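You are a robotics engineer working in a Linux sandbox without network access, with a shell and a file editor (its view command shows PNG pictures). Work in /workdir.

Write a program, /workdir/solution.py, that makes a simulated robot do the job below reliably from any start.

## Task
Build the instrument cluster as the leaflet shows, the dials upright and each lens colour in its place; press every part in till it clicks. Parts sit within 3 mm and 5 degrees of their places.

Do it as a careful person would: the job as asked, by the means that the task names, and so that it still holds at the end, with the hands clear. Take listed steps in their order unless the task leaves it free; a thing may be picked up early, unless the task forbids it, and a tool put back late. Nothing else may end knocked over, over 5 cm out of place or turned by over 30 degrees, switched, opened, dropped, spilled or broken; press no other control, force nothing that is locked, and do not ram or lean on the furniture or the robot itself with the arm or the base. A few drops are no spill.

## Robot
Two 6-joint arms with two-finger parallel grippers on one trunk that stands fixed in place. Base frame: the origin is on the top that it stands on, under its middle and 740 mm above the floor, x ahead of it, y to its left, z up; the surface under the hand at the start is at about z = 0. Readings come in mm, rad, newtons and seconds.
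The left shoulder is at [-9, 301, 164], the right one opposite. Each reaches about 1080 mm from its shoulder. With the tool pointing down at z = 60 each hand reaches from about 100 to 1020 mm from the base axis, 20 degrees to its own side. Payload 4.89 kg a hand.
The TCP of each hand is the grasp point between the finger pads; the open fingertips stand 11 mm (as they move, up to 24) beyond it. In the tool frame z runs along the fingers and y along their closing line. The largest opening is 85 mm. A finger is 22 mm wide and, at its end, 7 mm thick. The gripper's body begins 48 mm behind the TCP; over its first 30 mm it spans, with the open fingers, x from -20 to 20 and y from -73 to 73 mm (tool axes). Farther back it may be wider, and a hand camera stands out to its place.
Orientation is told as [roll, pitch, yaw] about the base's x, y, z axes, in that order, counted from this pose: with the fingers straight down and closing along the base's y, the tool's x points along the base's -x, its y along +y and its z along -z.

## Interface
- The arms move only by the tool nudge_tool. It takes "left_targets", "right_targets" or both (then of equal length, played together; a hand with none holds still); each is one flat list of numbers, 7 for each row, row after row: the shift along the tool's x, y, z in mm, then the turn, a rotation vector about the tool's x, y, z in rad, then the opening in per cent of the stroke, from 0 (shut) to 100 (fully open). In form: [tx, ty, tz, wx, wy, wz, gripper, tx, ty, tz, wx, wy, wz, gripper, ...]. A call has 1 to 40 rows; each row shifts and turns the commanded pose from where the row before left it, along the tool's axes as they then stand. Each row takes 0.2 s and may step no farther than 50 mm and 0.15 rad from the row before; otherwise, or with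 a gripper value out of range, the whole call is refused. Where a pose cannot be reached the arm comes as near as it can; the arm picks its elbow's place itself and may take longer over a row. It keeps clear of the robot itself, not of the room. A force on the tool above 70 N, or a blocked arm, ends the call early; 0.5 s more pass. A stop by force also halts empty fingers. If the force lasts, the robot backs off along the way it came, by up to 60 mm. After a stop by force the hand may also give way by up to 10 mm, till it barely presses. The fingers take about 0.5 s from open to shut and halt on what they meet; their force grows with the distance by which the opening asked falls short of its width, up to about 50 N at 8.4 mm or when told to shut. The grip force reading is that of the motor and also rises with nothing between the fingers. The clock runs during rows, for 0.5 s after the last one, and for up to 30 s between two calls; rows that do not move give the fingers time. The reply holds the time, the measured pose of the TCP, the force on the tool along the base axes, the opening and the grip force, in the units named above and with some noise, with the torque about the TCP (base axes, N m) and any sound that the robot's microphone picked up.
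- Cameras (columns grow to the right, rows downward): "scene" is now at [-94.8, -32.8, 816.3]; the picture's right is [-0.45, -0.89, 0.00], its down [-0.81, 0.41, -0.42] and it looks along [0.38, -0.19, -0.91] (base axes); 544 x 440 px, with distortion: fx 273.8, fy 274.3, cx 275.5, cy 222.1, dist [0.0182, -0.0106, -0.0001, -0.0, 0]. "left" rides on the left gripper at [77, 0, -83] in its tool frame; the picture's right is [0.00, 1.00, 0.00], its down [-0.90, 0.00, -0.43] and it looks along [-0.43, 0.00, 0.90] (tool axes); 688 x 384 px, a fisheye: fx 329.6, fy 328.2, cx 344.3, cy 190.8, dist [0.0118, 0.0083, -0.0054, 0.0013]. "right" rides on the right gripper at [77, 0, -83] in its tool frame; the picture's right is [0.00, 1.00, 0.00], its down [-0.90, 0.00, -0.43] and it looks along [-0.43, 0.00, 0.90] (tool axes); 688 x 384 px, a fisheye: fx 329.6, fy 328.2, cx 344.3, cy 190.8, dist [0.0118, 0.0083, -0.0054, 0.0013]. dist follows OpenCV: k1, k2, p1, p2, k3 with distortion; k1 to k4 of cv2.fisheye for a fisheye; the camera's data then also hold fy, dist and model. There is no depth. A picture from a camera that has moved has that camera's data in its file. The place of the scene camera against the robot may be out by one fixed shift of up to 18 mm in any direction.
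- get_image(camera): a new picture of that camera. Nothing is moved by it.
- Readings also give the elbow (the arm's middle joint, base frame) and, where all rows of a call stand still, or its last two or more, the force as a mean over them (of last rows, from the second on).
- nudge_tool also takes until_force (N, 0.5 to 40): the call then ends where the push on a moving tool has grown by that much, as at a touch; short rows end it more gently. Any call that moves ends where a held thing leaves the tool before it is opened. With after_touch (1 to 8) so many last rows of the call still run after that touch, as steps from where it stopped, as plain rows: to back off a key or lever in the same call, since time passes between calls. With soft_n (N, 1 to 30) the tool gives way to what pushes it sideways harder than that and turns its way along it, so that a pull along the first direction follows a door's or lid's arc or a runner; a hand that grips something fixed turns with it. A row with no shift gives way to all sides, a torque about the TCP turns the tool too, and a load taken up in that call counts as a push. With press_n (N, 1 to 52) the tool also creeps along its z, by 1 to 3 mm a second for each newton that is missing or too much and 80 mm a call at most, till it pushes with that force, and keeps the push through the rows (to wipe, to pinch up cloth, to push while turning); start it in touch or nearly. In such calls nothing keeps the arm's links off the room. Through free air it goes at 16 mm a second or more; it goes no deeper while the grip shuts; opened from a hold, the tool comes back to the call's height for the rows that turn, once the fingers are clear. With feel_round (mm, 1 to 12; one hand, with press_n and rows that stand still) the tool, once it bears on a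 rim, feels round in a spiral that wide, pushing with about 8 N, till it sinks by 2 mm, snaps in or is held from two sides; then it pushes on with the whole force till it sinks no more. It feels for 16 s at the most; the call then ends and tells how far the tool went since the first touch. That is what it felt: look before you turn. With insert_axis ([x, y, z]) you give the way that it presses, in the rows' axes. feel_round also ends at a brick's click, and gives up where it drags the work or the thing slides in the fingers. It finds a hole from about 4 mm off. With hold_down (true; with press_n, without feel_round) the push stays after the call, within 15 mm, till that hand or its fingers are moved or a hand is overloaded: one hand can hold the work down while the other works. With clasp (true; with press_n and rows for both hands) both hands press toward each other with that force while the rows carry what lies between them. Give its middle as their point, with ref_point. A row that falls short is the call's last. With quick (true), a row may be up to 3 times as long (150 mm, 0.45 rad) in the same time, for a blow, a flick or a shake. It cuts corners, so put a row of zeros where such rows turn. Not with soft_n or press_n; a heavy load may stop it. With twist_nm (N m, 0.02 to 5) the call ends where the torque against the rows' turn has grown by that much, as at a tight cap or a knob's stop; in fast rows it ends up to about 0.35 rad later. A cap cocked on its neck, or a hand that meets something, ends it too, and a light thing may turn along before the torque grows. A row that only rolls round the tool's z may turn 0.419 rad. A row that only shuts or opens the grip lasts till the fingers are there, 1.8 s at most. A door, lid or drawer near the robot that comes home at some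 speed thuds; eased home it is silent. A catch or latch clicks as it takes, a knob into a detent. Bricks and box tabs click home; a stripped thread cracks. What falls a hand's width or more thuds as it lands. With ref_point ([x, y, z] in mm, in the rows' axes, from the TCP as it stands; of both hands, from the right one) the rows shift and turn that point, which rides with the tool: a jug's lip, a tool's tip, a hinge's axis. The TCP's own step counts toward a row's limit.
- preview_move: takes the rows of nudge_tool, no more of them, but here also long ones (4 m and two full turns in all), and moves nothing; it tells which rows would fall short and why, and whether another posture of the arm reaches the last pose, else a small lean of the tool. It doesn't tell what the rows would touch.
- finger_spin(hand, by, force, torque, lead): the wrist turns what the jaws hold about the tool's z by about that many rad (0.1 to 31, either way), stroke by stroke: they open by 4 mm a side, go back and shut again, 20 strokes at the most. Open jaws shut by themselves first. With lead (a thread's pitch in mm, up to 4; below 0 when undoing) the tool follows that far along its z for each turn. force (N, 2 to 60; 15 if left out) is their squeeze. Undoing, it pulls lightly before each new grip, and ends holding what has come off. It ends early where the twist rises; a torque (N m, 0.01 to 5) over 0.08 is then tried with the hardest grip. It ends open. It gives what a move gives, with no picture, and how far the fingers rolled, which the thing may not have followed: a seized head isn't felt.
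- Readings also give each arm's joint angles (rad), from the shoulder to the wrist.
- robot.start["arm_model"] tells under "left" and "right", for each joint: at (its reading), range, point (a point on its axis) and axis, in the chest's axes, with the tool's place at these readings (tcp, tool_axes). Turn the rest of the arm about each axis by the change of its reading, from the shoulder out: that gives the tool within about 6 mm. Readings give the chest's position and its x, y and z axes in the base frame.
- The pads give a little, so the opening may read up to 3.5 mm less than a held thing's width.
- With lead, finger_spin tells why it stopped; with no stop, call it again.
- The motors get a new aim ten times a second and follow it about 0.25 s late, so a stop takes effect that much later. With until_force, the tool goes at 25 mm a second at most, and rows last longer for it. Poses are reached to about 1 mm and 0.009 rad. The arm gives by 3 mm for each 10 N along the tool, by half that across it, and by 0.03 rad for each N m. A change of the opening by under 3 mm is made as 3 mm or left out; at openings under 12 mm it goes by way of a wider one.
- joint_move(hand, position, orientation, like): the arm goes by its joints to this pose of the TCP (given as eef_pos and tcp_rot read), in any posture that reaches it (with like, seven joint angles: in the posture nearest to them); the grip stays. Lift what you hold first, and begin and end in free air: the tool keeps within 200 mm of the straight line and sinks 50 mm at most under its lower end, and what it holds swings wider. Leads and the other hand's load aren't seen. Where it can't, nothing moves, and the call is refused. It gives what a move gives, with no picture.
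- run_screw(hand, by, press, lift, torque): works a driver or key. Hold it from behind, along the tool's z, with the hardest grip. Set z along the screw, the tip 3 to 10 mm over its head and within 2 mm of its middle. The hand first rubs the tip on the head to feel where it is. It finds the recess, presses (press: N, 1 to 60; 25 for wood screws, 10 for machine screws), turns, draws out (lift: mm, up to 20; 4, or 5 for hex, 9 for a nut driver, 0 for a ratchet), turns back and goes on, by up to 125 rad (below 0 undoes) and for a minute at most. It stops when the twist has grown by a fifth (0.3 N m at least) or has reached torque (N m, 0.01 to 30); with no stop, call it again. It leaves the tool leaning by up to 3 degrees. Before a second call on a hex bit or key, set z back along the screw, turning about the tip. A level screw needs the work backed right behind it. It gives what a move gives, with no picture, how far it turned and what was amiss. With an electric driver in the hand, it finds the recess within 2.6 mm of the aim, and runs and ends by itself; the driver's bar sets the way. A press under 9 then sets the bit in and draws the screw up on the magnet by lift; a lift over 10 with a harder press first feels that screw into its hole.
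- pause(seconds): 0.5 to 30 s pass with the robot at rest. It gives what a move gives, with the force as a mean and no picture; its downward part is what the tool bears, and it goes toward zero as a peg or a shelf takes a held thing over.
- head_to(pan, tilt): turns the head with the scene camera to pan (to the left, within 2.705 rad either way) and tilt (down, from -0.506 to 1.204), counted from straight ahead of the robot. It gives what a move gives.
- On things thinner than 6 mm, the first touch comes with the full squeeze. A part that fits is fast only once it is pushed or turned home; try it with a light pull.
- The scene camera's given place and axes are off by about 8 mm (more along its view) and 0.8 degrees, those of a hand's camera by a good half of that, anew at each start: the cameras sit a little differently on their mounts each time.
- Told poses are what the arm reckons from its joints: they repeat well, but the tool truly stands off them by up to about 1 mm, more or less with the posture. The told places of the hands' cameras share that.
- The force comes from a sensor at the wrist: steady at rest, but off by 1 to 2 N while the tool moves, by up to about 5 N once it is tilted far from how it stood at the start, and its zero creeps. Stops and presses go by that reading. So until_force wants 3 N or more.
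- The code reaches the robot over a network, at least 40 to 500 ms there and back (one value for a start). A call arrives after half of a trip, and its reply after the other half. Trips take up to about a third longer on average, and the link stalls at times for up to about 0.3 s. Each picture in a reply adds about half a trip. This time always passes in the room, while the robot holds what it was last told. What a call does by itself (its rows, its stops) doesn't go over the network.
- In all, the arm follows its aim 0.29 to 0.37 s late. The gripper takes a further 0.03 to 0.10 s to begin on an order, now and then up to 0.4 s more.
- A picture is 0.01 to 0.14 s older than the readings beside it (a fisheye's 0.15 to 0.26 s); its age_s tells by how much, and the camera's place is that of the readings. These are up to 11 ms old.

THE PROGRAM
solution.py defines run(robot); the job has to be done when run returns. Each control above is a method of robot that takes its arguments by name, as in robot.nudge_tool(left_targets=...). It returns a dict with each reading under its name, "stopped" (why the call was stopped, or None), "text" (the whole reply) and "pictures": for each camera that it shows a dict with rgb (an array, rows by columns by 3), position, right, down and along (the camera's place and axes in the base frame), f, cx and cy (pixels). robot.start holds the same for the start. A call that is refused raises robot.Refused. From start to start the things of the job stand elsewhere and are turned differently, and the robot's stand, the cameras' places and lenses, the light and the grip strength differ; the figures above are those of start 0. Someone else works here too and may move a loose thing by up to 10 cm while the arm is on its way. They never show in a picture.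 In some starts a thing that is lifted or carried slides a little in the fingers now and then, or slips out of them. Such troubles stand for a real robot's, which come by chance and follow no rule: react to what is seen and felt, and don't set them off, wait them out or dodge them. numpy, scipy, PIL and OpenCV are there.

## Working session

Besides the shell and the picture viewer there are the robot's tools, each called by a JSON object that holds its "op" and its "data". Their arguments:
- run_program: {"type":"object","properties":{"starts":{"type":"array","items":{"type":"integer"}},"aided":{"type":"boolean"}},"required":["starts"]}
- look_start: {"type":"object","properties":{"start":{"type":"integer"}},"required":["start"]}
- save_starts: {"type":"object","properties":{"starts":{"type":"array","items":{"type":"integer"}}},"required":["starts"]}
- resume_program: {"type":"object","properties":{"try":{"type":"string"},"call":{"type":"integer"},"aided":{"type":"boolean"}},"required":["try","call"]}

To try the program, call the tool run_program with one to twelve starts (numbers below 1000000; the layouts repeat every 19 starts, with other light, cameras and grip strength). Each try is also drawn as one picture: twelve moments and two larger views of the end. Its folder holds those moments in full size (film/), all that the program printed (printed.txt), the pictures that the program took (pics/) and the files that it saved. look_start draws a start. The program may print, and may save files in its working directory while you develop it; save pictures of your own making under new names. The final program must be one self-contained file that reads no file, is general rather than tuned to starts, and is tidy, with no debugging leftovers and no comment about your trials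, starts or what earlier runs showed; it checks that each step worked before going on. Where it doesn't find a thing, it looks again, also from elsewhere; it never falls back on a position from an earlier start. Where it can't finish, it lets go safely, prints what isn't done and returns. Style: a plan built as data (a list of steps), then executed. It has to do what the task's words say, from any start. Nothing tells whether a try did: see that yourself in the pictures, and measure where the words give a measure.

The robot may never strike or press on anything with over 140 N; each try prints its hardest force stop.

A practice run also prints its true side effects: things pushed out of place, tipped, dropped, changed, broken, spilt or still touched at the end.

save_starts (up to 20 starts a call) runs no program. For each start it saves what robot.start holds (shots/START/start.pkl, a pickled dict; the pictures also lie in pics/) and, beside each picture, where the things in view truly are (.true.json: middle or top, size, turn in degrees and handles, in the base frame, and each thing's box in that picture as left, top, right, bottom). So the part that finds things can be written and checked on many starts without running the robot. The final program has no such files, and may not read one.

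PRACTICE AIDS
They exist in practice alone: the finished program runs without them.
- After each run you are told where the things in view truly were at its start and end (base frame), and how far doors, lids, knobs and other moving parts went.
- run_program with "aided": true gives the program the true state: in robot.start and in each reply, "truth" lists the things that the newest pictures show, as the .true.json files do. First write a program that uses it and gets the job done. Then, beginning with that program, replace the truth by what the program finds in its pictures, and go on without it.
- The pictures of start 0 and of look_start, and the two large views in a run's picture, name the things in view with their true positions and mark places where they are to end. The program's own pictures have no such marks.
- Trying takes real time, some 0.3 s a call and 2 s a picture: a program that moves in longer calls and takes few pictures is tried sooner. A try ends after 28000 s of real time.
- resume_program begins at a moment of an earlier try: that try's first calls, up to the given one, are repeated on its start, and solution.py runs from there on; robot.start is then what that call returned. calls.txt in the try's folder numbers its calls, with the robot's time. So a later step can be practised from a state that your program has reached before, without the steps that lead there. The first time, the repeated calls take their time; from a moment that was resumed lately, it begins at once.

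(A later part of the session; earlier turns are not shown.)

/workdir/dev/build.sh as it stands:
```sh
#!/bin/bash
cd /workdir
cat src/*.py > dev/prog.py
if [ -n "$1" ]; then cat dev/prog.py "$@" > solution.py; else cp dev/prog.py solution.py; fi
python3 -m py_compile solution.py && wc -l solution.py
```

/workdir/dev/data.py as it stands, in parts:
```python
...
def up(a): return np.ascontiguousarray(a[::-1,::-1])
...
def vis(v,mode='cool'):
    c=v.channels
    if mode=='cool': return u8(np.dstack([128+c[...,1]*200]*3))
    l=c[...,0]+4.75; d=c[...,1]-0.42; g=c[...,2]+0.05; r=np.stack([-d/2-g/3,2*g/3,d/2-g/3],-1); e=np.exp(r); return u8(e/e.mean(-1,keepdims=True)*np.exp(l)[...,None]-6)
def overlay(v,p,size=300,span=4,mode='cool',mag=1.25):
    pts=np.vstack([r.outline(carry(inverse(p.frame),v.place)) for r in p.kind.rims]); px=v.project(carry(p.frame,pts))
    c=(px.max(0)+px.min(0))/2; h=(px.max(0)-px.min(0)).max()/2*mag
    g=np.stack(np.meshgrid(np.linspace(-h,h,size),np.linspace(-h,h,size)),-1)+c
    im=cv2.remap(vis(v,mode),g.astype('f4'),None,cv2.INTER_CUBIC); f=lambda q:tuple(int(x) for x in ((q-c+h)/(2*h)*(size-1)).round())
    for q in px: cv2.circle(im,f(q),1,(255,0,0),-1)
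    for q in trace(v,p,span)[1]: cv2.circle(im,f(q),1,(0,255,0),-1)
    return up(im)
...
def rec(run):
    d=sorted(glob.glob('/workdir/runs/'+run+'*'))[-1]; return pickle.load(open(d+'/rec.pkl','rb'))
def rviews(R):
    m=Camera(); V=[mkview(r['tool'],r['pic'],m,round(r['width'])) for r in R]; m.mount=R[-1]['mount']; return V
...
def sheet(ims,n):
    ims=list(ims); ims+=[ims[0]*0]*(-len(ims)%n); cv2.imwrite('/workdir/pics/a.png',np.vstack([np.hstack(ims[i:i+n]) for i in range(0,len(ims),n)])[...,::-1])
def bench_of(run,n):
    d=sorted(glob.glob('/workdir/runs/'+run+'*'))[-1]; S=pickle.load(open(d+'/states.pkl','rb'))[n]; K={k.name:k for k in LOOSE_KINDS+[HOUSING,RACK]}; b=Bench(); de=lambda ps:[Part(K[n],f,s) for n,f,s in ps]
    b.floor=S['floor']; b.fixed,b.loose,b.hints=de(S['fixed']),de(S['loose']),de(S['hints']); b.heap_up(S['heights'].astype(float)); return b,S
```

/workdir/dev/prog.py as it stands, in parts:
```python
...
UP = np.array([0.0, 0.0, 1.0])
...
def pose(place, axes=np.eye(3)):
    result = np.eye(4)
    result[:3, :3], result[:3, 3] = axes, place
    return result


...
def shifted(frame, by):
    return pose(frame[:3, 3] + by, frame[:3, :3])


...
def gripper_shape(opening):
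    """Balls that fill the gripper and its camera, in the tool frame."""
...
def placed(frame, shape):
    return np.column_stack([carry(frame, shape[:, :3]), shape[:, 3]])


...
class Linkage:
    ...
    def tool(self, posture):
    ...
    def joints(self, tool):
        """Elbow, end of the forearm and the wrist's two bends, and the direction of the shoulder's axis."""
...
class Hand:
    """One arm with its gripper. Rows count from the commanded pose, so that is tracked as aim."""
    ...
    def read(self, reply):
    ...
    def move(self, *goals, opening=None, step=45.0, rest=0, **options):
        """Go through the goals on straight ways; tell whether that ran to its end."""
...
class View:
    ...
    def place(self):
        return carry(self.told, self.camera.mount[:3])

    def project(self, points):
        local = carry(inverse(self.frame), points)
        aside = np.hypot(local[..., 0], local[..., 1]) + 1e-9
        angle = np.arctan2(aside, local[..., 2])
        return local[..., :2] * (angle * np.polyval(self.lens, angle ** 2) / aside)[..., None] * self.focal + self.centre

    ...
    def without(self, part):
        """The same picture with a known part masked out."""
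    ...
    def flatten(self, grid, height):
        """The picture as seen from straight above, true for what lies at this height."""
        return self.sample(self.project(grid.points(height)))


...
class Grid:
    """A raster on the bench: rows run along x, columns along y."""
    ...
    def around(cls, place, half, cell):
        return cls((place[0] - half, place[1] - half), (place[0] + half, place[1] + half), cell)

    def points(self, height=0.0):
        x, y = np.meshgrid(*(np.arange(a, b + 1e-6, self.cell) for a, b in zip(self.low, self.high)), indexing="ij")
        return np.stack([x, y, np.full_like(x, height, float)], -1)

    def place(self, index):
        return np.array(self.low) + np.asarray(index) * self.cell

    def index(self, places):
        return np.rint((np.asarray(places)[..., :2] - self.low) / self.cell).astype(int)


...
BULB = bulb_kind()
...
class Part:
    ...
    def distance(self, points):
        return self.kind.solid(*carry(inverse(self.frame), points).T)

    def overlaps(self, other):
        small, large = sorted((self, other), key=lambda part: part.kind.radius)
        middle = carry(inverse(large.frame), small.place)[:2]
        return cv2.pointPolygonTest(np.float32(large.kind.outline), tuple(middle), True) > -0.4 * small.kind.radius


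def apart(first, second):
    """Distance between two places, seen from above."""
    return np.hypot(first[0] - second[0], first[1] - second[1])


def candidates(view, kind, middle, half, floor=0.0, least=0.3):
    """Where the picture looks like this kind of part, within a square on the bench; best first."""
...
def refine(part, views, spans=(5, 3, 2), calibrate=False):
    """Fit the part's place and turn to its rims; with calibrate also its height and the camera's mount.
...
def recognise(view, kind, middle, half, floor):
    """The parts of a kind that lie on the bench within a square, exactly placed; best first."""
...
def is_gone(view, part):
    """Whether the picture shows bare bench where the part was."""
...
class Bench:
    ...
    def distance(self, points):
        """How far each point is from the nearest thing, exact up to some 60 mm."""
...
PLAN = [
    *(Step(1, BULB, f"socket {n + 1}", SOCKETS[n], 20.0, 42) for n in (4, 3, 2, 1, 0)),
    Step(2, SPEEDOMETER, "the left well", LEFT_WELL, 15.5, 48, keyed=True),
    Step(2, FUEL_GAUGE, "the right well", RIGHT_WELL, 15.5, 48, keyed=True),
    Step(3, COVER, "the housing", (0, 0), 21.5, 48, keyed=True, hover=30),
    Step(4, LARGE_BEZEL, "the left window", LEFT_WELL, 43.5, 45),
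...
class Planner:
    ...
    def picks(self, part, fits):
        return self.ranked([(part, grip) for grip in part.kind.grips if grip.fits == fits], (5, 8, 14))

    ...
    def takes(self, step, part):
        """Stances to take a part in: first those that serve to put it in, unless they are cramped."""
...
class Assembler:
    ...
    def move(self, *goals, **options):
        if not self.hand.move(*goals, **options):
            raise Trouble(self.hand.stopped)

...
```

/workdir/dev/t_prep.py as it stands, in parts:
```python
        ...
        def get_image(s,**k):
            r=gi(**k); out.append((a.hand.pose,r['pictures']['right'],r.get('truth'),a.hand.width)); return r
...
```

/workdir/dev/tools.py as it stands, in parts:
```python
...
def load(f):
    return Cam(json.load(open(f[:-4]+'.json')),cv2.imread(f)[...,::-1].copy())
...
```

```bash
cd /workdir && grep -h "preview" runs/027*/log.txt | sed 's/.*(row [0-9]*: //; s/;.*//' | sort | uniq -c; sed -n '/STEP bulb socket 3/,+14p' runs/027_start65/log.txt | cut -c1-170; grep -A8 "lowered at \[140" runs/027_start70/log.txt | head -12 | cut -c1-170; grep -B1 "came down" runs/027*/log.txt | cut -c1-170
```

```text
      6 the arm would meet th
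     54 the arm would meet the other arm
     15 the arm would meet the robot's body
 198   376 STEP bulb socket 3
 199   376     preview: right hand would fall short: row 28 (row 28: the arm would meet the robot's body; short by 39.0 mm and 0.0 rad; no clear posture r
 200   376     preview: right hand would fall short: row 28 (row 28: the arm would meet the robot's body; short by 40.0 mm and 0.0 rad; no clear posture r
 201   376     preview: right hand would fall short: row 28 (row 28: the arm would meet the robot's body; short by 40.0 mm and 0.0 rad; no clear posture r
 201   376   SAY The bulb for socket 3: the hand cannot get at it.
 201   376   RECOVER
 203   379     preview: right hand would fall short: row 25, 26, 27, 28, 29, 30, 31, 32 (row 25: the arm would meet the other arm; short by 17.0 mm and 0.
 204   379     preview: right hand would fall short: row 25, 26, 27, 28, 29, 30, 31, 32 (row 25: the arm would meet the other arm; short by 17.0 mm and 0.
 205   379     preview: right hand would fall short: row 25, 26, 27, 28, 29, 30, 31, 32 (row 25: the arm would meet the other arm; short by 14.0 mm and 0.
 209   390   take at [2.398e+02 1.000e-01 8.000e-01] az31 lean0.00 w24 fit0 edge0 room5.0 free30 score 0.95
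 213   399   gripped 24.0
 217   406     {'until_force': 5} [240.4   0.5  26.6] F [0. 0. 2.] w 24.0 [] stopped in row 6 (right hand): the force on the tool changed by as much as was asked; the com
 217   406   lowered at [240.    0.    0.8] az29 lean0.00 w24 fit0 edge0 room5.0 free30 miss [0.5 0.5 0.1]
 217   406   release miss [0.6 0.6 0.1] F [0. 0. 2.]
 220   409     preview: right hand would fall short: row 10, 11, 12, 13, 14, 15 (row 10: the arm would meet the other arm; short by 16.0 mm and 0.244 rad;
 123   260   lowered at [140.  -80.    0.8] az-179 lean0.30 w24 fit0 edge0 room5.0 free30 miss [ 0.5  0.7 -0.3]
 123   260   release miss [ 0.5  0.7 -0.3] F [-1. -1.  2.]
 126   263     preview: right hand would fall short: row 15, 16, 17, 18, 19, 20, 21, 22 (row 15: the arm would meet the other arm; short by 6.0 mm and 0.0
 127   263     preview: right hand would fall short: row 16, 17, 18, 19, 20, 21, 22 (row 16: the arm would meet the other arm; short by 4.0 mm and 0.035 r
 128   263     preview: right hand would fall short: row 20, 21, 22 (row 20: the arm would meet the other arm; short by 115.0 mm and 0.0 rad; another post
 132   272   take at [140.6 -78.9   0.8] az89 lean0.00 w12 fit0 edge0 room5.0 free30 score 0.86
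 140   288   gripped 12.5
 149   302     {'until_force': 5} [139.6 -74.   27.1] F [-0.  0.  1.] w 12.5 [] stopped in row 6 (right hand): the force on the tool changed by as much as was asked; the 
 149   302   lowered at [140.  -80.    0.8] az89 lean0.00 w12 fit0 edge0 room5.0 free30 miss [-0.5  0.6 -0.1]
 149   302   release miss [-0.4  0.7 -0.1] F [-0.  0.  1.]
 152   306     preview: right hand would fall short: row 12, 13, 14, 15, 16, 17 (row 12: the arm would meet the other arm; short by 18.0 mm and 0.105 rad;
 153   306     preview: right hand would fall short: row 12, 13, 14, 15, 16, 17 (row 12: the arm would meet the other arm; short by 7.0 mm and 0.035 rad; 
runs/027_start65/log.txt- 102   180     {'until_force': 5} [338.8 -84.6  26.2] F [-1. -1.  4.] w 25.9 [] stopped in row 7 (right hand): the force on the tool changed by a
runs/027_start65/log.txt: 102   180   SAY The bulb for socket 5: the fingers came down on something.
--
runs/027_start65/log.txt- 114   201     {'until_force': 5} [ 255.2 -314.    29.5] F [ 1. -0.  1.] w 16.7 [] stopped in row 7 (right hand): the force on the tool changed b
runs/027_start65/log.txt: 114   201   SAY The bulb for socket 5: the fingers came down on something.
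--
runs/027_start65/log.txt- 126   222     {'until_force': 5} [ 254.3 -318.4   30.5] F [ 1.  0. -0.] w 17.3 [] stopped in row 7 (right hand): the force on the tool changed b
runs/027_start65/log.txt: 126   222   SAY The bulb for socket 5: the fingers came down on something.
--
runs/027_start65/log.txt- 167   312     {'until_force': 5} [338.6 -83.8  26.5] F [-1.  0.  3.] w 25.9 [] stopped in row 7 (right hand): the force on the tool changed by a
runs/027_start65/log.txt: 167   312   SAY The bulb for socket 4: the fingers came down on something.
--
runs/027_start66/log.txt- 282   541     {'until_force': 5} [ 294.7 -421.7   48.5] F [ 0. -0.  0.] w 35.3 [] stopped in row 15 (right hand): the force on the tool changed 
runs/027_start66/log.txt: 282   541   SAY The cover for the housing: the fingers came down on something.
```

```bash
cd /workdir/dev && cat > v.py <<'P'
from data import *
R=rec('027_start65'); a=[r for r in R if r['n'] in range(95,123)]; print([r['n'] for r in a])
R2=rec('027_start71'); 
sheet([r['pic']['rgb'] for r in a[:2]]+[R2[k]['pic']['rgb'] for k in (1,6)],2)
P
python3 v.py
```

```text
[98, 110, 122]
```

View /workdir/pics/a.png

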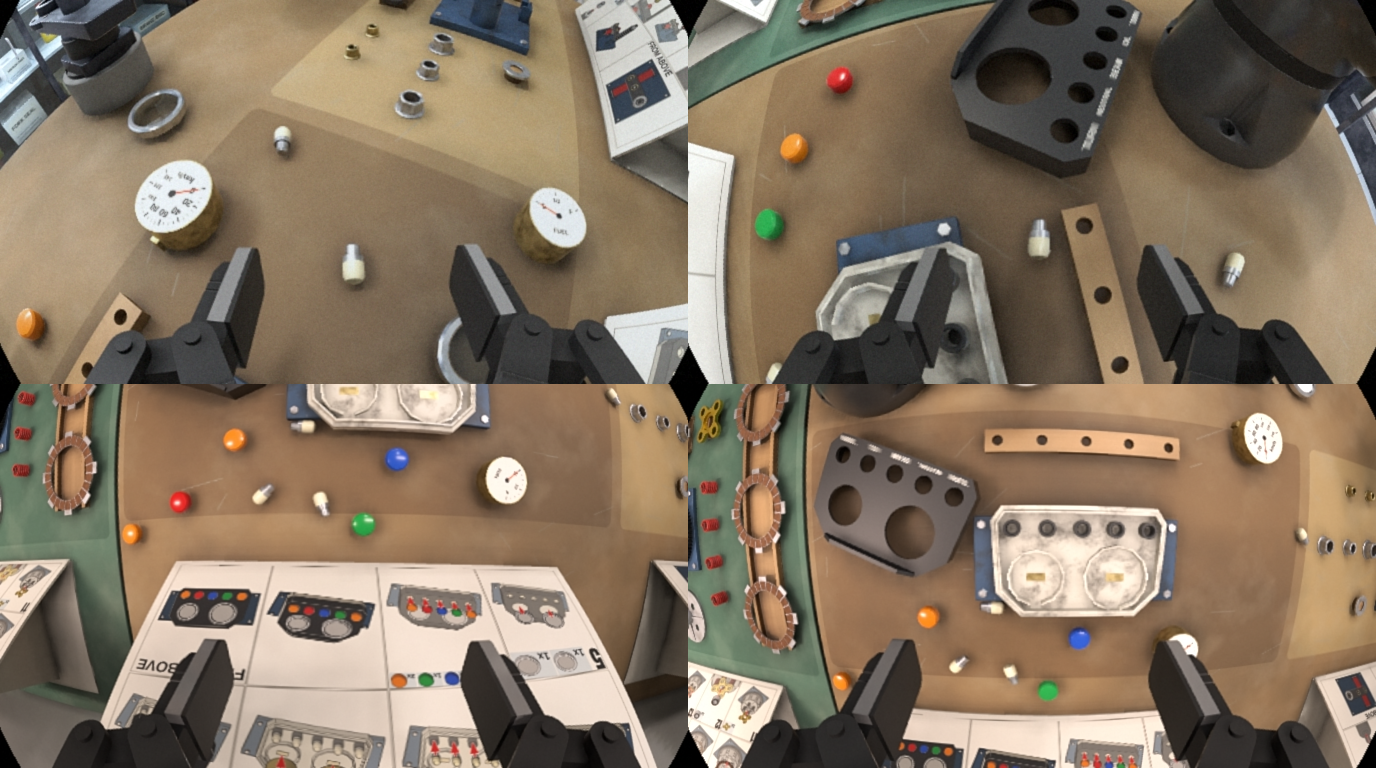

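```bash
cd /workdir/dev && cat > v.py <<'P'
from data import *
b,S=bench_of('027_start65',74); pl=Planner(LK,b); np.set_printoptions(precision=1,suppress=True)
print([(p.kind.name,p.place,round(np.degrees(p.yaw),1)) for p in b.fixed+b.hints])
def near(x,y): return min(b.loose,key=lambda p:apart(p.place,(x,y)))
def why(u):
    sh=gripper_shape(u.opening); P=placed(u.tool,sh); r=P[:,3]+0.6*np.clip(P[:,3]-5,0,12); d=np.minimum(b.distance(P[:,:3]),P[:,2]-b.floor+4.5)-r
    k=np.argsort(d)[:2]; return [(sh[i],P[i,:3],round(d[i],1)) for i in k]
D = lambda u: 'az%d lean%.2f w%d fit%d edge%d room%.1f free%d sc%.1f' % (np.degrees(np.arctan2(u.tool[1, 1], u.tool[0, 1])) - 90, u.grip.lean, u.grip.width, u.grip.fits, u.grip.edge, u.room, u.freedom,u.score)
p=near(329,-65); u=pl.picks(p,True)[0]; print(D(u),u.tool[:3,3],why(u), LK.joints(u.tool)[:4])
for xy in ((250,-333),(132,-281)):
    p=near(*xy); print(p.place,np.degrees(p.yaw))
    for u in list(pl.takes(PLAN[0],p))[:6]: print(D(u),why(u)[0])
P
python3 v.py
```

```text
[('housing', array([ 337.9, -254.9,    0.8]), np.float64(0.0)), ('rack', array([ 223.1, -250. ,    0.8]), np.float64(0.1)), ('bulb', array([304.6,  80.6,   0.8]), np.float64(114.9)), ('bulb', array([306.2, 139.8,   0.8]), np.float64(131.6)), ('bulb', array([397.6, 187.1,   0.8]), np.float64(169.7)), ('bulb', array([302.7, 201. ,   0.8]), np.float64(93.3)), ('bulb', array([407.9, 203.3,   0.8]), np.float64(-72.9))]
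az-63 lean1.05 w12 fit1 edge0 room2.8 free30 sc2.5 [338.4 -83.8  23.5] [(array([   0.,    0., -105.,   42.]), array([ 379. , -165.3,   75.8]), np.float64(2.8)), (array([-10. , -14. ,  22.8,   1. ]), array([319.2, -76.8,   3.5]), np.float64(6.2))] (array([ 204.4, -414.5,  563.7]), array([ 356. , -408.7,  202.2]), array([ 350.8, -274.8,  202.2]), array([ 432. , -271.7,  143.9]))
[ 250.2 -333.2    0.8] 76.00737337760775
az-13 lean0.15 w24 fit0 edge0 room1.0 free20 sc2.6 (array([ 10. , -19.5,  22.2,   1. ]), array([ 236.1, -349.8,    7.1]), np.float64(1.0))
az76 lean0.80 w12 fit0 edge0 room0.0 free30 sc0.5 (array([-4. , 16. , 10. ,  3.5]), array([ 237.6, -317.5,   17.1]), np.float64(0.0))
az76 lean0.80 w12 fit0 edge1 room0.5 free30 sc-0.9 (array([-4. , 16. , 10. ,  3.5]), array([ 238.1, -315.4,   17.1]), np.float64(0.5))
[ 131.2 -281.7    0.8] -132.1941044112929
az47 lean0.60 w12 fit0 edge0 room5.0 free30 sc6.2 (array([-10. , -16.5,  22.8,   1. ]), array([ 142. , -294.4,    3.9]), np.float64(6.6))
az-132 lean-0.45 w12 fit0 edge0 room5.0 free26 sc6.0 (array([ 10. , -19. ,  22.8,   1. ]), array([ 116.3, -269.8,    3.9]), np.float64(6.6))
az47 lean0.80 w12 fit0 edge0 room5.0 free30 sc5.6 (array([-10. , -16.5,  22.8,   1. ]), array([ 141.5, -294.9,    3.9]), np.float64(6.6))
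az47 lean0.45 w12 fit0 edge0 room5.0 free10 sc4.7 (array([-10. , -16.5,  22.8,   1. ]), array([ 142.6, -293.7,    3.9]), np.float64(6.6))
az-132 lean-0.38 w12 fit0 edge1 room5.0 free30 sc4.6 (array([ 10. , -19. ,  22.8,   1. ]), array([ 117.1, -269. ,    3.9]), np.float64(6.6))
az-132 lean-0.38 w10 fit0 edge1 room5.0 free30 sc4.6 (array([ 7.5, 15.8, 20.4,  3.5]), array([ 149.2, -285.3,    7. ]), np.float64(6.3))
```

```bash
cd /workdir && cat > /tmp/pr.py <<'E'

def run(robot):
    h = Hand(robot, "right"); h.opening = 26.
    r0 = robot.pause(seconds=1); F0, T0 = np.array(r0['right_wrist_force']), np.array(r0['right_ft_torque']); h.read(r0); print(h.pose[:3,3], F0, T0)
    for f in (5, 8, 8):
        h.move(shifted(h.aim, -25*UP), step=2, until_force=f); r = robot.pause(seconds=1); h.read(r)
        F, T = np.array(r['right_wrist_force'])-F0, np.array(r['right_ft_torque'])-T0
        c = np.cross(F, T)/(F@F)*1000
        print(h.pose[:3,3].round(1), F.round(1), T.round(3), 'line through', c.round(), 'tool frame', (h.pose[:3,:3].T@c).round())
    robot.get_image(camera='scene'); robot.get_image(camera='left')
E
dev/build.sh /tmp/pr.py
```

```text
1332 solution.py
```

{"op": "resume_program", "data": {"try": "027_start65", "call": 101, "aided": true}}

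```text
start 65: the program ran to its end; ended at 192 s after 9 calls; force stops 0; side effects: none; picture: runs/028_start65/film.png
truly, at the start (base frame, mm): warning bulb middle [132.0, -281.0, 6.0], turned -135.0 degrees; warning bulb middle [450.0, -268.0, 6.0], turned -133.0 degrees; warning bulb middle [250.0, -333.0, 6.0], turned 77.0 degrees; warning bulb middle [329.0, -65.0, 6.0], turned -62.0 degrees; warning bulb middle [179.0, -308.0, 6.0], turned 164.0 degrees; speedometer middle [210.0, -85.0, 13.0], turned -179.0 degrees; fuel gauge middle [440.0, 12.0, 13.0], turned 13.0 degrees; cluster cover middle [211.0, -461.0, 20.0], turned -125.0 degrees; large bezel middle [110.0, -19.0, 7.0], turned 40.0 degrees; small bezel middle [414.0, -86.0, 7.0], turned 152.0 degrees; orange lens middle [153.0, -223.0, 8.0], turned -123.0 degrees; green lens middle [443.0, -379.0, 8.0], turned 109.0 degrees; blue lens middle [252.0, -229.0, 8.0], turned -13.0 degrees; red lens middle [383.0, -494.0, 8.0], turned -39.0 degrees; orange lens middle [422.0, -437.0, 8.0], turned 14.0 degrees; clutch spring middle [337.0, -741.0, 12.0], turned -90.0 degrees
truly, at the end (base frame, mm): warning bulb middle [450.0, -268.0, 6.0], turned -133.0 degrees; warning bulb middle [250.0, -333.0, 6.0], turned 77.0 degrees; warning bulb middle [329.0, -65.0, 6.0], turned -62.0 degrees; warning bulb middle [240.0, 0.0, 6.0], turned 121.0 degrees; speedometer middle [210.0, -85.0, 13.0], turned -179.0 degrees; fuel gauge middle [440.0, 12.0, 13.0], turned 13.0 degrees; cluster cover middle [211.0, -461.0, 20.0], turned -125.0 degrees; large bezel middle [110.0, -19.0, 7.0], turned 40.0 degrees; small bezel middle [414.0, -86.0, 7.0], turned 152.0 degrees; orange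 lens middle [153.0, -223.0, 8.0], turned -123.0 degrees; blue lens middle [252.0, -229.0, 8.0], turned -13.0 degrees; orange lens middle [422.0, -437.0, 8.0], turned 14.0 degrees; footrest nut middle [313.0, 85.0, 7.0], turned -90.0 degrees; undersize nut middle [313.0, 145.0, 7.0], turned -70.0 degrees; clamp nut middle [233.0, 140.0, 6.0], turned -90.0 degrees; footrest washer middle [398.0, 195.0, 12.0], turned -90.0 degrees
[338.3 -84.4  44. ] [-1.  -0.1  2.5] [-0.24 -0.13 -0.19]
[337.7 -84.   26.3] [-1.  -0.6  0.7] [-0.01 -0.05 -0.14] line through [ 64. -79.  24.] tool frame [-30.  21. -98.]
[338.4 -84.   25.4] [-0.9  0.8  2. ] [-0.22 -0.1  -0.06] line through [ 28. -91.  49.] tool frame [  -5.  -17. -105.]
[338.3 -84.2  25.3] [-0.3 -1.8  1.5] [-0.11 -0.04 -0.11] line through [ 46. -35. -33.] tool frame [-55.  25. -29.]
```

```bash
cd /workdir/dev && ls ../runs/028_start65/pics | tail -5; ls ../shots | tr '\n' ' '; cat > v.py <<'P'
from data import *
ims=[]
for s in sorted(os.listdir('/workdir/shots'),key=int)[:19]:
    st=pickle.load(open(f'/workdir/shots/{s}/start.pkl','rb')); print(s,st['left_eef_pos'],st['left_tcp_rot'][2],st['right_eef_pos'],st['head pan, tilt'])
    ims.append(cv2.resize(st['pictures']['left']['rgb'],(344,192),interpolation=cv2.INTER_AREA))
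sheet(ims,4)
P
python3 v.py
```

```text
134_scene.json
134_scene.png
135_left.json
135_left.png
0 1 10 11 12 13 14 15 16 17 18 2 3 4 5 6 7 8 9 0 [474.2, 25.6, 292.1] 0.002 [386.6, -459.3, 244.2] [-0.468, 1.133]
1 [473.7, -31.4, 261.2] 0.002 [206.8, -926.3, 270.0] [-0.614, 1.072]
2 [474.5, 10.5, 267.2] 0.002 [489.1, -451.6, 330.1] [-0.401, 0.948]
3 [474.5, -21.3, 275.9] 0.0 [374.6, -576.1, 344.4] [-0.422, 1.086]
4 [474.9, -1.3, 250.3] 0.0 [446.4, -662.7, 353.6] [-0.443, 1.107]
5 [474.4, -14.4, 250.4] 0.002 [312.0, -784.3, 334.2] [-0.585, 0.937]
6 [386.5, -30.9, 350.1] 0.0 [175.0, -816.1, 297.5] [-0.787, 1.073]
7 [559.3, -42.8, 307.6] 0.0 [304.4, -776.9, 338.9] [-0.487, 1.133]
8 [385.5, -50.9, 317.6] 0.0 [320.6, -760.9, 353.5] [-0.497, 1.145]
9 [386.0, -43.7, 325.9] 0.0 [653.5, -281.9, 272.2] [-0.447, 1.075]
10 [560.6, -29.7, 310.8] 0.002 [296.4, -770.7, 244.3] [-0.389, 1.012]
11 [557.9, 57.5, 307.0] 0.0 [549.3, -489.0, 311.5] [-0.485, 1.124]
12 [470.9, -64.2, 253.1] 0.002 [472.5, -623.5, 246.5] [-0.501, 1.143]
13 [469.1, -73.1, 272.0] 0.0 [474.2, -619.6, 247.2] [-0.33, 1.124]
14 [559.9, -35.6, 302.9] 0.002 [445.2, -558.1, 264.1] [-0.36, 1.15]
15 [473.7, -20.2, 246.4] 0.0 [480.7, -599.8, 316.3] [-0.693, 1.098]
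16 [552.7, -97.9, 257.8] 0.0 [295.7, -768.0, 347.5] [-0.393, 1.108]
17 [465.1, -92.5, 322.9] 0.0 [502.9, -604.0, 300.6] [-0.36, 1.115]
18 [474.3, -18.2, 274.1] 0.002 [515.4, -599.6, 258.8] [-0.454, 1.124]
```

View /workdir/runs/027_start65/film.png

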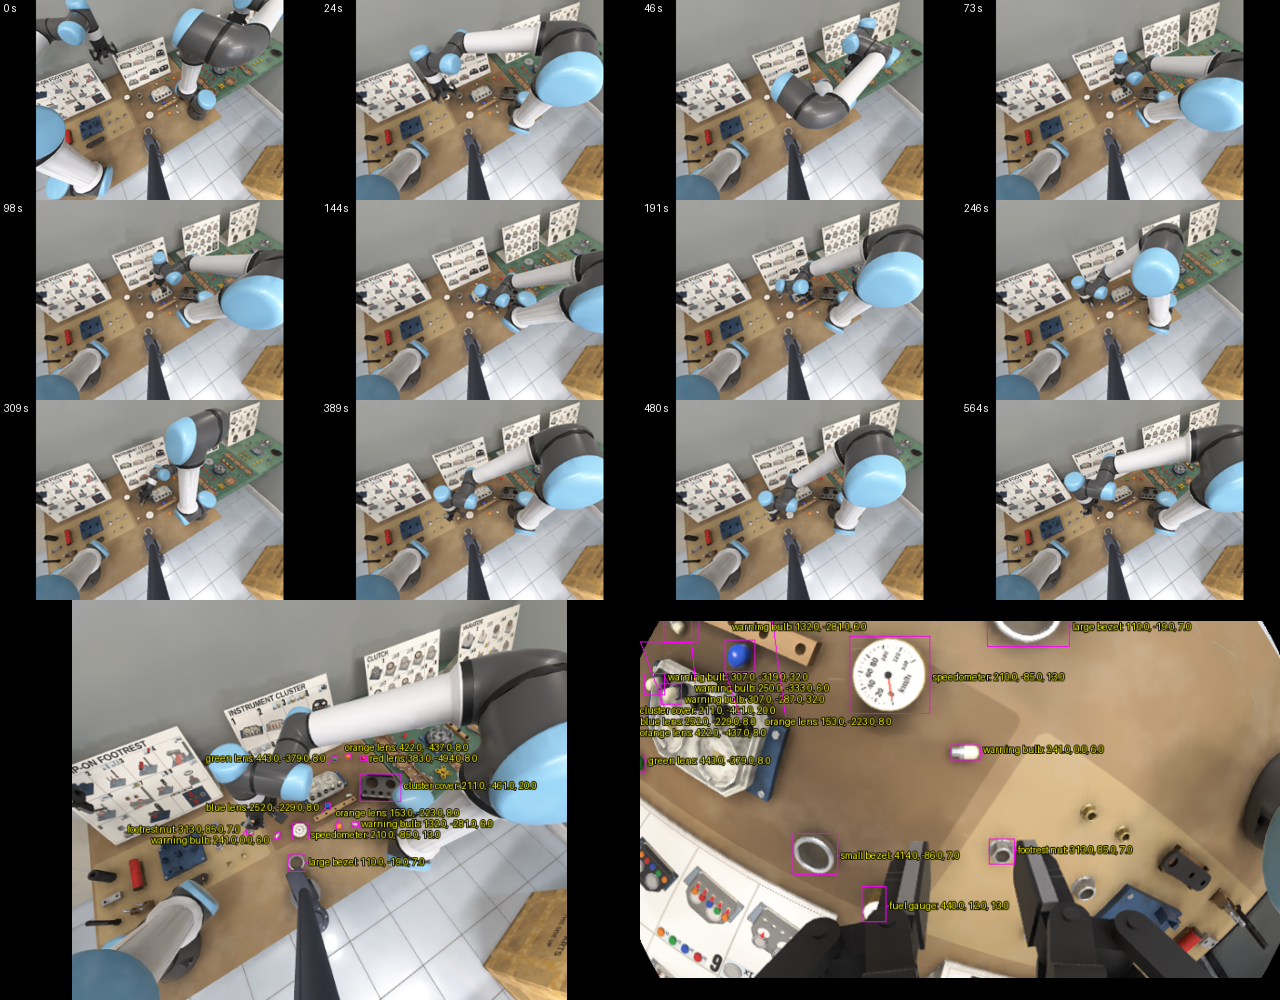

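```bash
cd /workdir/dev && cat > v.py <<'P'
from data import *
np.set_printoptions(precision=1,suppress=True)
R=rec('027_start71'); V=rviews(R[:18]); b,S=bench_of('027_start71',74); H=b.fixed[0]; ims=[]
for k,v in enumerate(V):
    w=v.without(H); m=np.array([338,-291,b.floor])
    c=candidates(w,BULB,m,10,b.floor,0.1); c2=candidates(v,BULB,m,10,b.floor,0.1); out=[]
    for p in c:
        s=p.score; sh=refine(p,[w],(5,4,3,2)); out.append((p.place[:2],round(np.degrees(p.yaw)),round(s,2),round(sh,2),p.overlaps(H)))
    print(k,v.place,out,[(p.place[:2],round(p.score,2)) for p in c2])
    g=Grid.around(m,35,0.35); ch,cl=w.flatten(g,6); im=cv2.remap(vis(v,'rgb'),v.project(g.points(6)).astype('f4'),None,cv2.INTER_CUBIC); im[~cl]=im[~cl]//2+np.uint8([60,0,0]); ims.append(up(im))
sheet(ims,6)
P
python3 v.py
```

```text
0 [ 418.9 -478.1  329.4] [(array([ 336.5, -283.1]), 88, np.float64(0.68), np.float64(1.0), np.False_)] [(array([ 337.4, -283.2]), np.float64(0.62))]
1 [ 418.7 -248.8  329.3] [(array([ 334.1, -289.4]), 85, np.float64(0.67), np.float64(1.0), np.True_)] [(array([ 333.8, -291.6]), np.float64(0.67))]
2 [418.7 -18.7 329.3] [(array([ 332.6, -297.6]), 90, np.float64(0.44), 0.0, np.True_)] [(array([ 330.2, -298.8]), np.float64(0.6))]
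3 [239.6   1.9 329. ] [(array([ 337.4, -298.8]), 90, np.float64(0.34), 0.0, np.False_)] [(array([ 336.2, -300. ]), np.float64(0.51))]
4 [118.9  -8.3 329. ] [(array([ 347. , -298.8]), 135, np.float64(0.14), 0.0, np.False_), (array([ 329., -294.]), 0, np.float64(0.12), 0.0, np.True_), (array([ 339.8, -282. ]), 0, np.float64(0.12), 0.0, np.False_)] [(array([ 343.4, -284.4]), np.float64(0.12))]
5 [  89.4 -197.8  329.1] [(array([ 337.4, -291.6]), 0, np.float64(0.16), 0.0, np.False_)] [(array([ 341. , -295.2]), np.float64(0.57))]
6 [ 239.1 -248.7  329.3] [(array([ 338.3, -290.6]), 86, np.float64(0.65), np.float64(0.92), np.False_)] [(array([ 337.4, -292.8]), np.float64(0.66))]
7 [ 239.5 -478.5  330.2] [(array([ 340.5, -286.3]), 89, np.float64(0.79), np.float64(0.96), np.False_)] [(array([ 341. , -285.6]), np.float64(0.66))]
8 [ 128.8 -568.3  329.2] [(array([ 329. , -298.8]), 0, np.float64(0.12), 0.0, np.True_), (array([ 329., -282.]), 0, np.float64(0.12), 0.0, np.True_), (array([ 343.4, -291.6]), 0, np.float64(0.12), 0.0, np.False_)] [(array([ 329. , -298.8]), np.float64(0.12)), (array([ 329., -282.]), np.float64(0.12)), (array([ 343.4, -291.6]), np.float64(0.12))]
9 [ 208.4 -203.1  230.3] [(array([ 342.2, -288. ]), 90, np.float64(0.21), 0.0, np.False_)] [(array([ 336.2, -289.2]), np.float64(0.37))]
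10 [ 287.1 -203.2  194.3] [(array([ 338.6, -295.2]), 90, np.float64(0.16), 0.0, np.False_), (array([ 329., -282.]), 0, np.float64(0.12), 0.0, np.True_)] [(array([ 333.8, -282. ]), np.float64(0.12))]
11 [ 308.5 -180.1  222.1] [(array([ 337.3, -292.2]), 85, np.float64(0.76), np.float64(0.84), np.False_)] [(array([ 338.6, -295.2]), np.float64(0.62))]
12 [ 286.1 -286.2  186.2] [(array([ 337.2, -293.7]), 86, np.float64(0.61), np.float64(1.0), np.False_)] [(array([ 337.4, -295.2]), np.float64(0.75))]
13 [ 274.4 -231.1  212.8] [(array([ 337.3, -293.1]), 86, np.float64(0.55), np.float64(1.0), np.False_)] [(array([ 338.6, -295.2]), np.float64(0.63))]
14 [ 174.4 -203.6  179.7] [(array([ 329., -300.]), 0, np.float64(0.12), 0.0, np.True_), (array([ 329. , -283.2]), 0, np.float64(0.12), 0.0, np.True_)] [(array([ 335. , -296.4]), np.float64(0.32))]
15 [ 310.6 -226.5  221.9] [(array([ 340.6, -292.1]), 86, np.float64(0.79), np.float64(0.88), np.False_)] [(array([ 341. , -295.2]), np.float64(0.68))]
16 [ 288.4 -121.9  185.9] [(array([ 340.9, -293. ]), 87, np.float64(0.66), np.float64(0.83), np.False_), (array([ 329. , -285.6]), 45, np.float64(0.12), 0.0, np.True_)] [(array([ 342.2, -298.8]), np.float64(0.56))]
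17 [ 278.2 -175.5  212.2] [(array([ 340.8, -292.3]), 86, np.float64(0.73), np.float64(0.96), np.False_)] [(array([ 342.2, -296.4]), np.float64(0.59))]
```

View /workdir/pics/a.png

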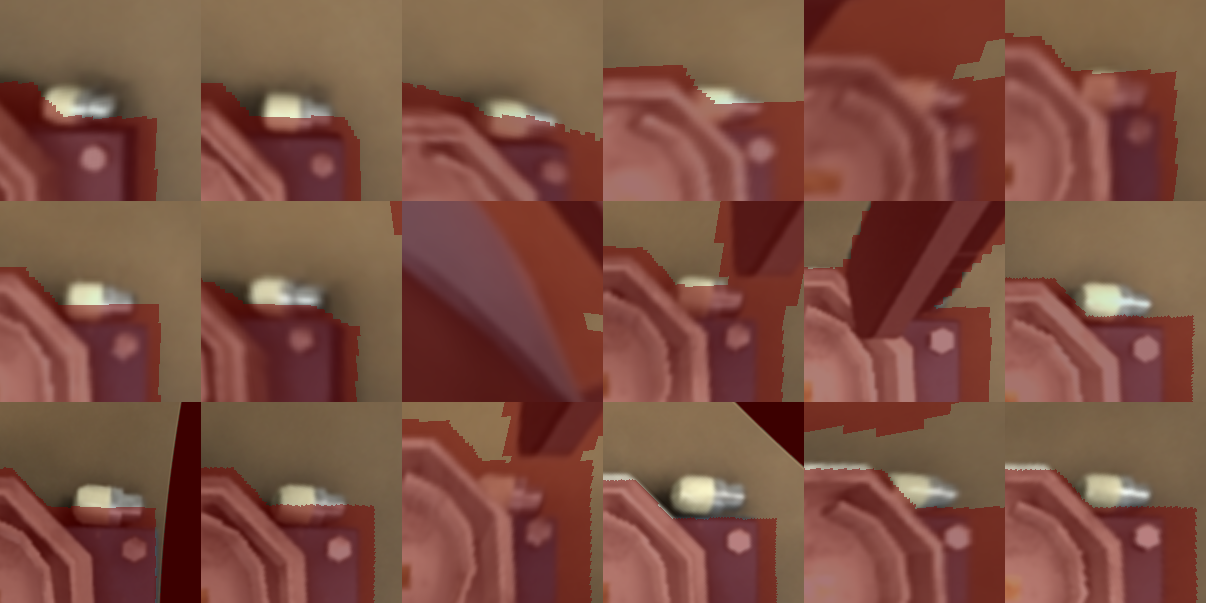

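```bash
cd /workdir/dev && cat > v.py <<'P'
from data import *
np.set_printoptions(precision=1,suppress=True)
R=rec('027_start71'); V=rviews(R); b,S=bench_of('027_start71',74); H=b.fixed[0]; m=np.array([338,-291,b.floor])
print([(p.kind.name,p.place[:2],round(p.score,2)) for p in b.hints+b.loose if p.kind is BULB])
for k,v in enumerate(V[:9]):
    w=v.without(H)
    for p in recognise(w,BULB,m,10,b.floor): print(k,p.place,p.score,p.overlaps(H),[is_gone(x.without(H),p) for x in V[:9]])
print([ (r['n'],r['tool'][:3,3].round()) for r in R if 225<r['n']<262])
P
python3 v.py; sed -n '/STEP bulb socket 1/,+14p' ../runs/027_start71/log.txt | cut -c1-170
```

```text
[('bulb', array([256.3, 128.8]), np.float64(0.51)), ('bulb', array([348.2, 236.9]), np.float64(0.47)), ('bulb', array([ 404.2, -330.1]), np.float64(0.97)), ('bulb', array([ 414.5, -272.4]), np.float64(0.85)), ('bulb', array([253.5,  83.8]), np.float64(0.82)), ('bulb', array([ 338.3, -291.2]), np.float64(0.81)), ('bulb', array([  20.7, -297. ]), np.float64(0.84))]
0 [ 338.5 -289.7    0.5] 0.7362783769746966 False [np.False_, np.False_, np.False_, np.False_, np.False_, np.False_, np.False_, np.False_, np.False_]
1 [ 338.3 -291.2    0.5] 0.8086419701576233 False [np.False_, np.False_, np.False_, np.False_, np.False_, np.False_, np.False_, np.False_, np.False_]
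2 [ 338.1 -290.6    0.5] 0.5915528832503838 False [np.False_, np.False_, np.False_, np.False_, np.False_, np.False_, np.False_, np.False_, np.False_]
6 [ 339.  -291.     0.5] 0.5330577469597808 False [np.False_, np.False_, np.False_, np.False_, np.False_, np.False_, np.False_, np.False_, np.False_]
7 [ 339.2 -290.1    0.5] 0.70759840758937 False [np.False_, np.False_, np.False_, np.False_, np.False_, np.False_, np.False_, np.False_, np.False_]
[(227, array([281.,  23.,  80.])), (245, array([ 345., -292.,   95.])), (252, array([256., 128.,  96.])), (259, array([348., 237.,  97.]))]
 241   468 STEP bulb socket 1
 246   477     preview: right hand would fall short: row 16, 17, 18, 19, 20, 21 (row 16: the arm would meet the other arm; short by 43.0 mm and 0.14 rad; 
 247   477     preview: right hand would fall short: row 16, 17, 18, 19, 20, 21 (row 16: the arm would meet the other arm; short by 43.0 mm and 0.14 rad; 
 248   477     preview: right hand would fall short: row 16, 17, 18, 19, 20, 21 (row 16: the arm would meet the other arm; short by 36.0 mm and 0.122 rad;
 253   486     preview: right hand would fall short: row 14, 15, 16, 17, 18, 19, 20, 23, 24 (row 14: the arm would meet the other arm; short by 6.0 mm and
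 254   486     preview: right hand would fall short: row 14, 15, 16, 17, 18, 19, 20, 23, 24 (row 14: the arm would meet the other arm; short by 6.0 mm and
 255   486     preview: right hand would fall short: row 14, 15, 16, 17, 18, 19, 20, 22, 23, 24 (row 14: the arm would meet the other arm; short by 3.0 mm
 259   493   SURVEY
 300   565   SAY The bulb for socket 1: it is never where it was seen.
 300   565   RECOVER
 306   575     preview: right hand would fall short: row 9, 10, 11, 14, 15 (row 9: the arm would meet the other arm; short by 7.0 mm and 0.087 rad; no cle
 307   575     preview: right hand would fall short: row 9, 10, 11, 14, 15 (row 9: the arm would meet the other arm; short by 7.0 mm and 0.087 rad; no cle
 308   575     preview: right hand would fall short: row 9, 10, 11, 13, 14, 15 (row 9: the arm would meet the other arm; short by 5.0 mm and 0.07 rad; no 
 312   584   SURVEY
 354   651     preview: right hand would fall short: row 16, 17, 18, 19, 20, 21, 22 (row 16: the arm would meet the other arm; short by 9.0 mm and 0.035 r
```

```bash
cd /workdir/dev && cat > v.py <<'P'
from data import *
np.set_printoptions(precision=1,suppress=True)
R=rec('027_start71'); V=rviews(R); b,S=bench_of('027_start71',74); H=b.fixed[0]; m=np.array([338,-291,b.floor])
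k=[r['n'] for r in R].index(245); v=V[k]; w=v.without(H); im=R[k]['pic']['rgb'].copy(); im[w.clear==0]//=2
for p in candidates(w,BULB,m,20,b.floor,.1): s=p.score; print(p.place,s,refine(p,[w],(12,4,3,2)),p.place,p.overlaps(H),v.place)
sheet([im,cv2.resize(overlay(w,p,384),(688,384))],2)
P
python3 v.py
```

```text
[ 340.6 -290.8    0.5] 0.4552020689264144 0.0 [ 340.6 -290.8    0.5] False [ 268.8 -289.9  171.3]
[ 319.  -305.2    0.5] 0.17592592537403107 0.0 [ 319.  -305.2    0.5] True [ 268.8 -289.9  171.3]
[ 319.  -288.4    0.5] 0.125 0.0 [ 319.  -288.4    0.5] True [ 268.8 -289.9  171.3]
```

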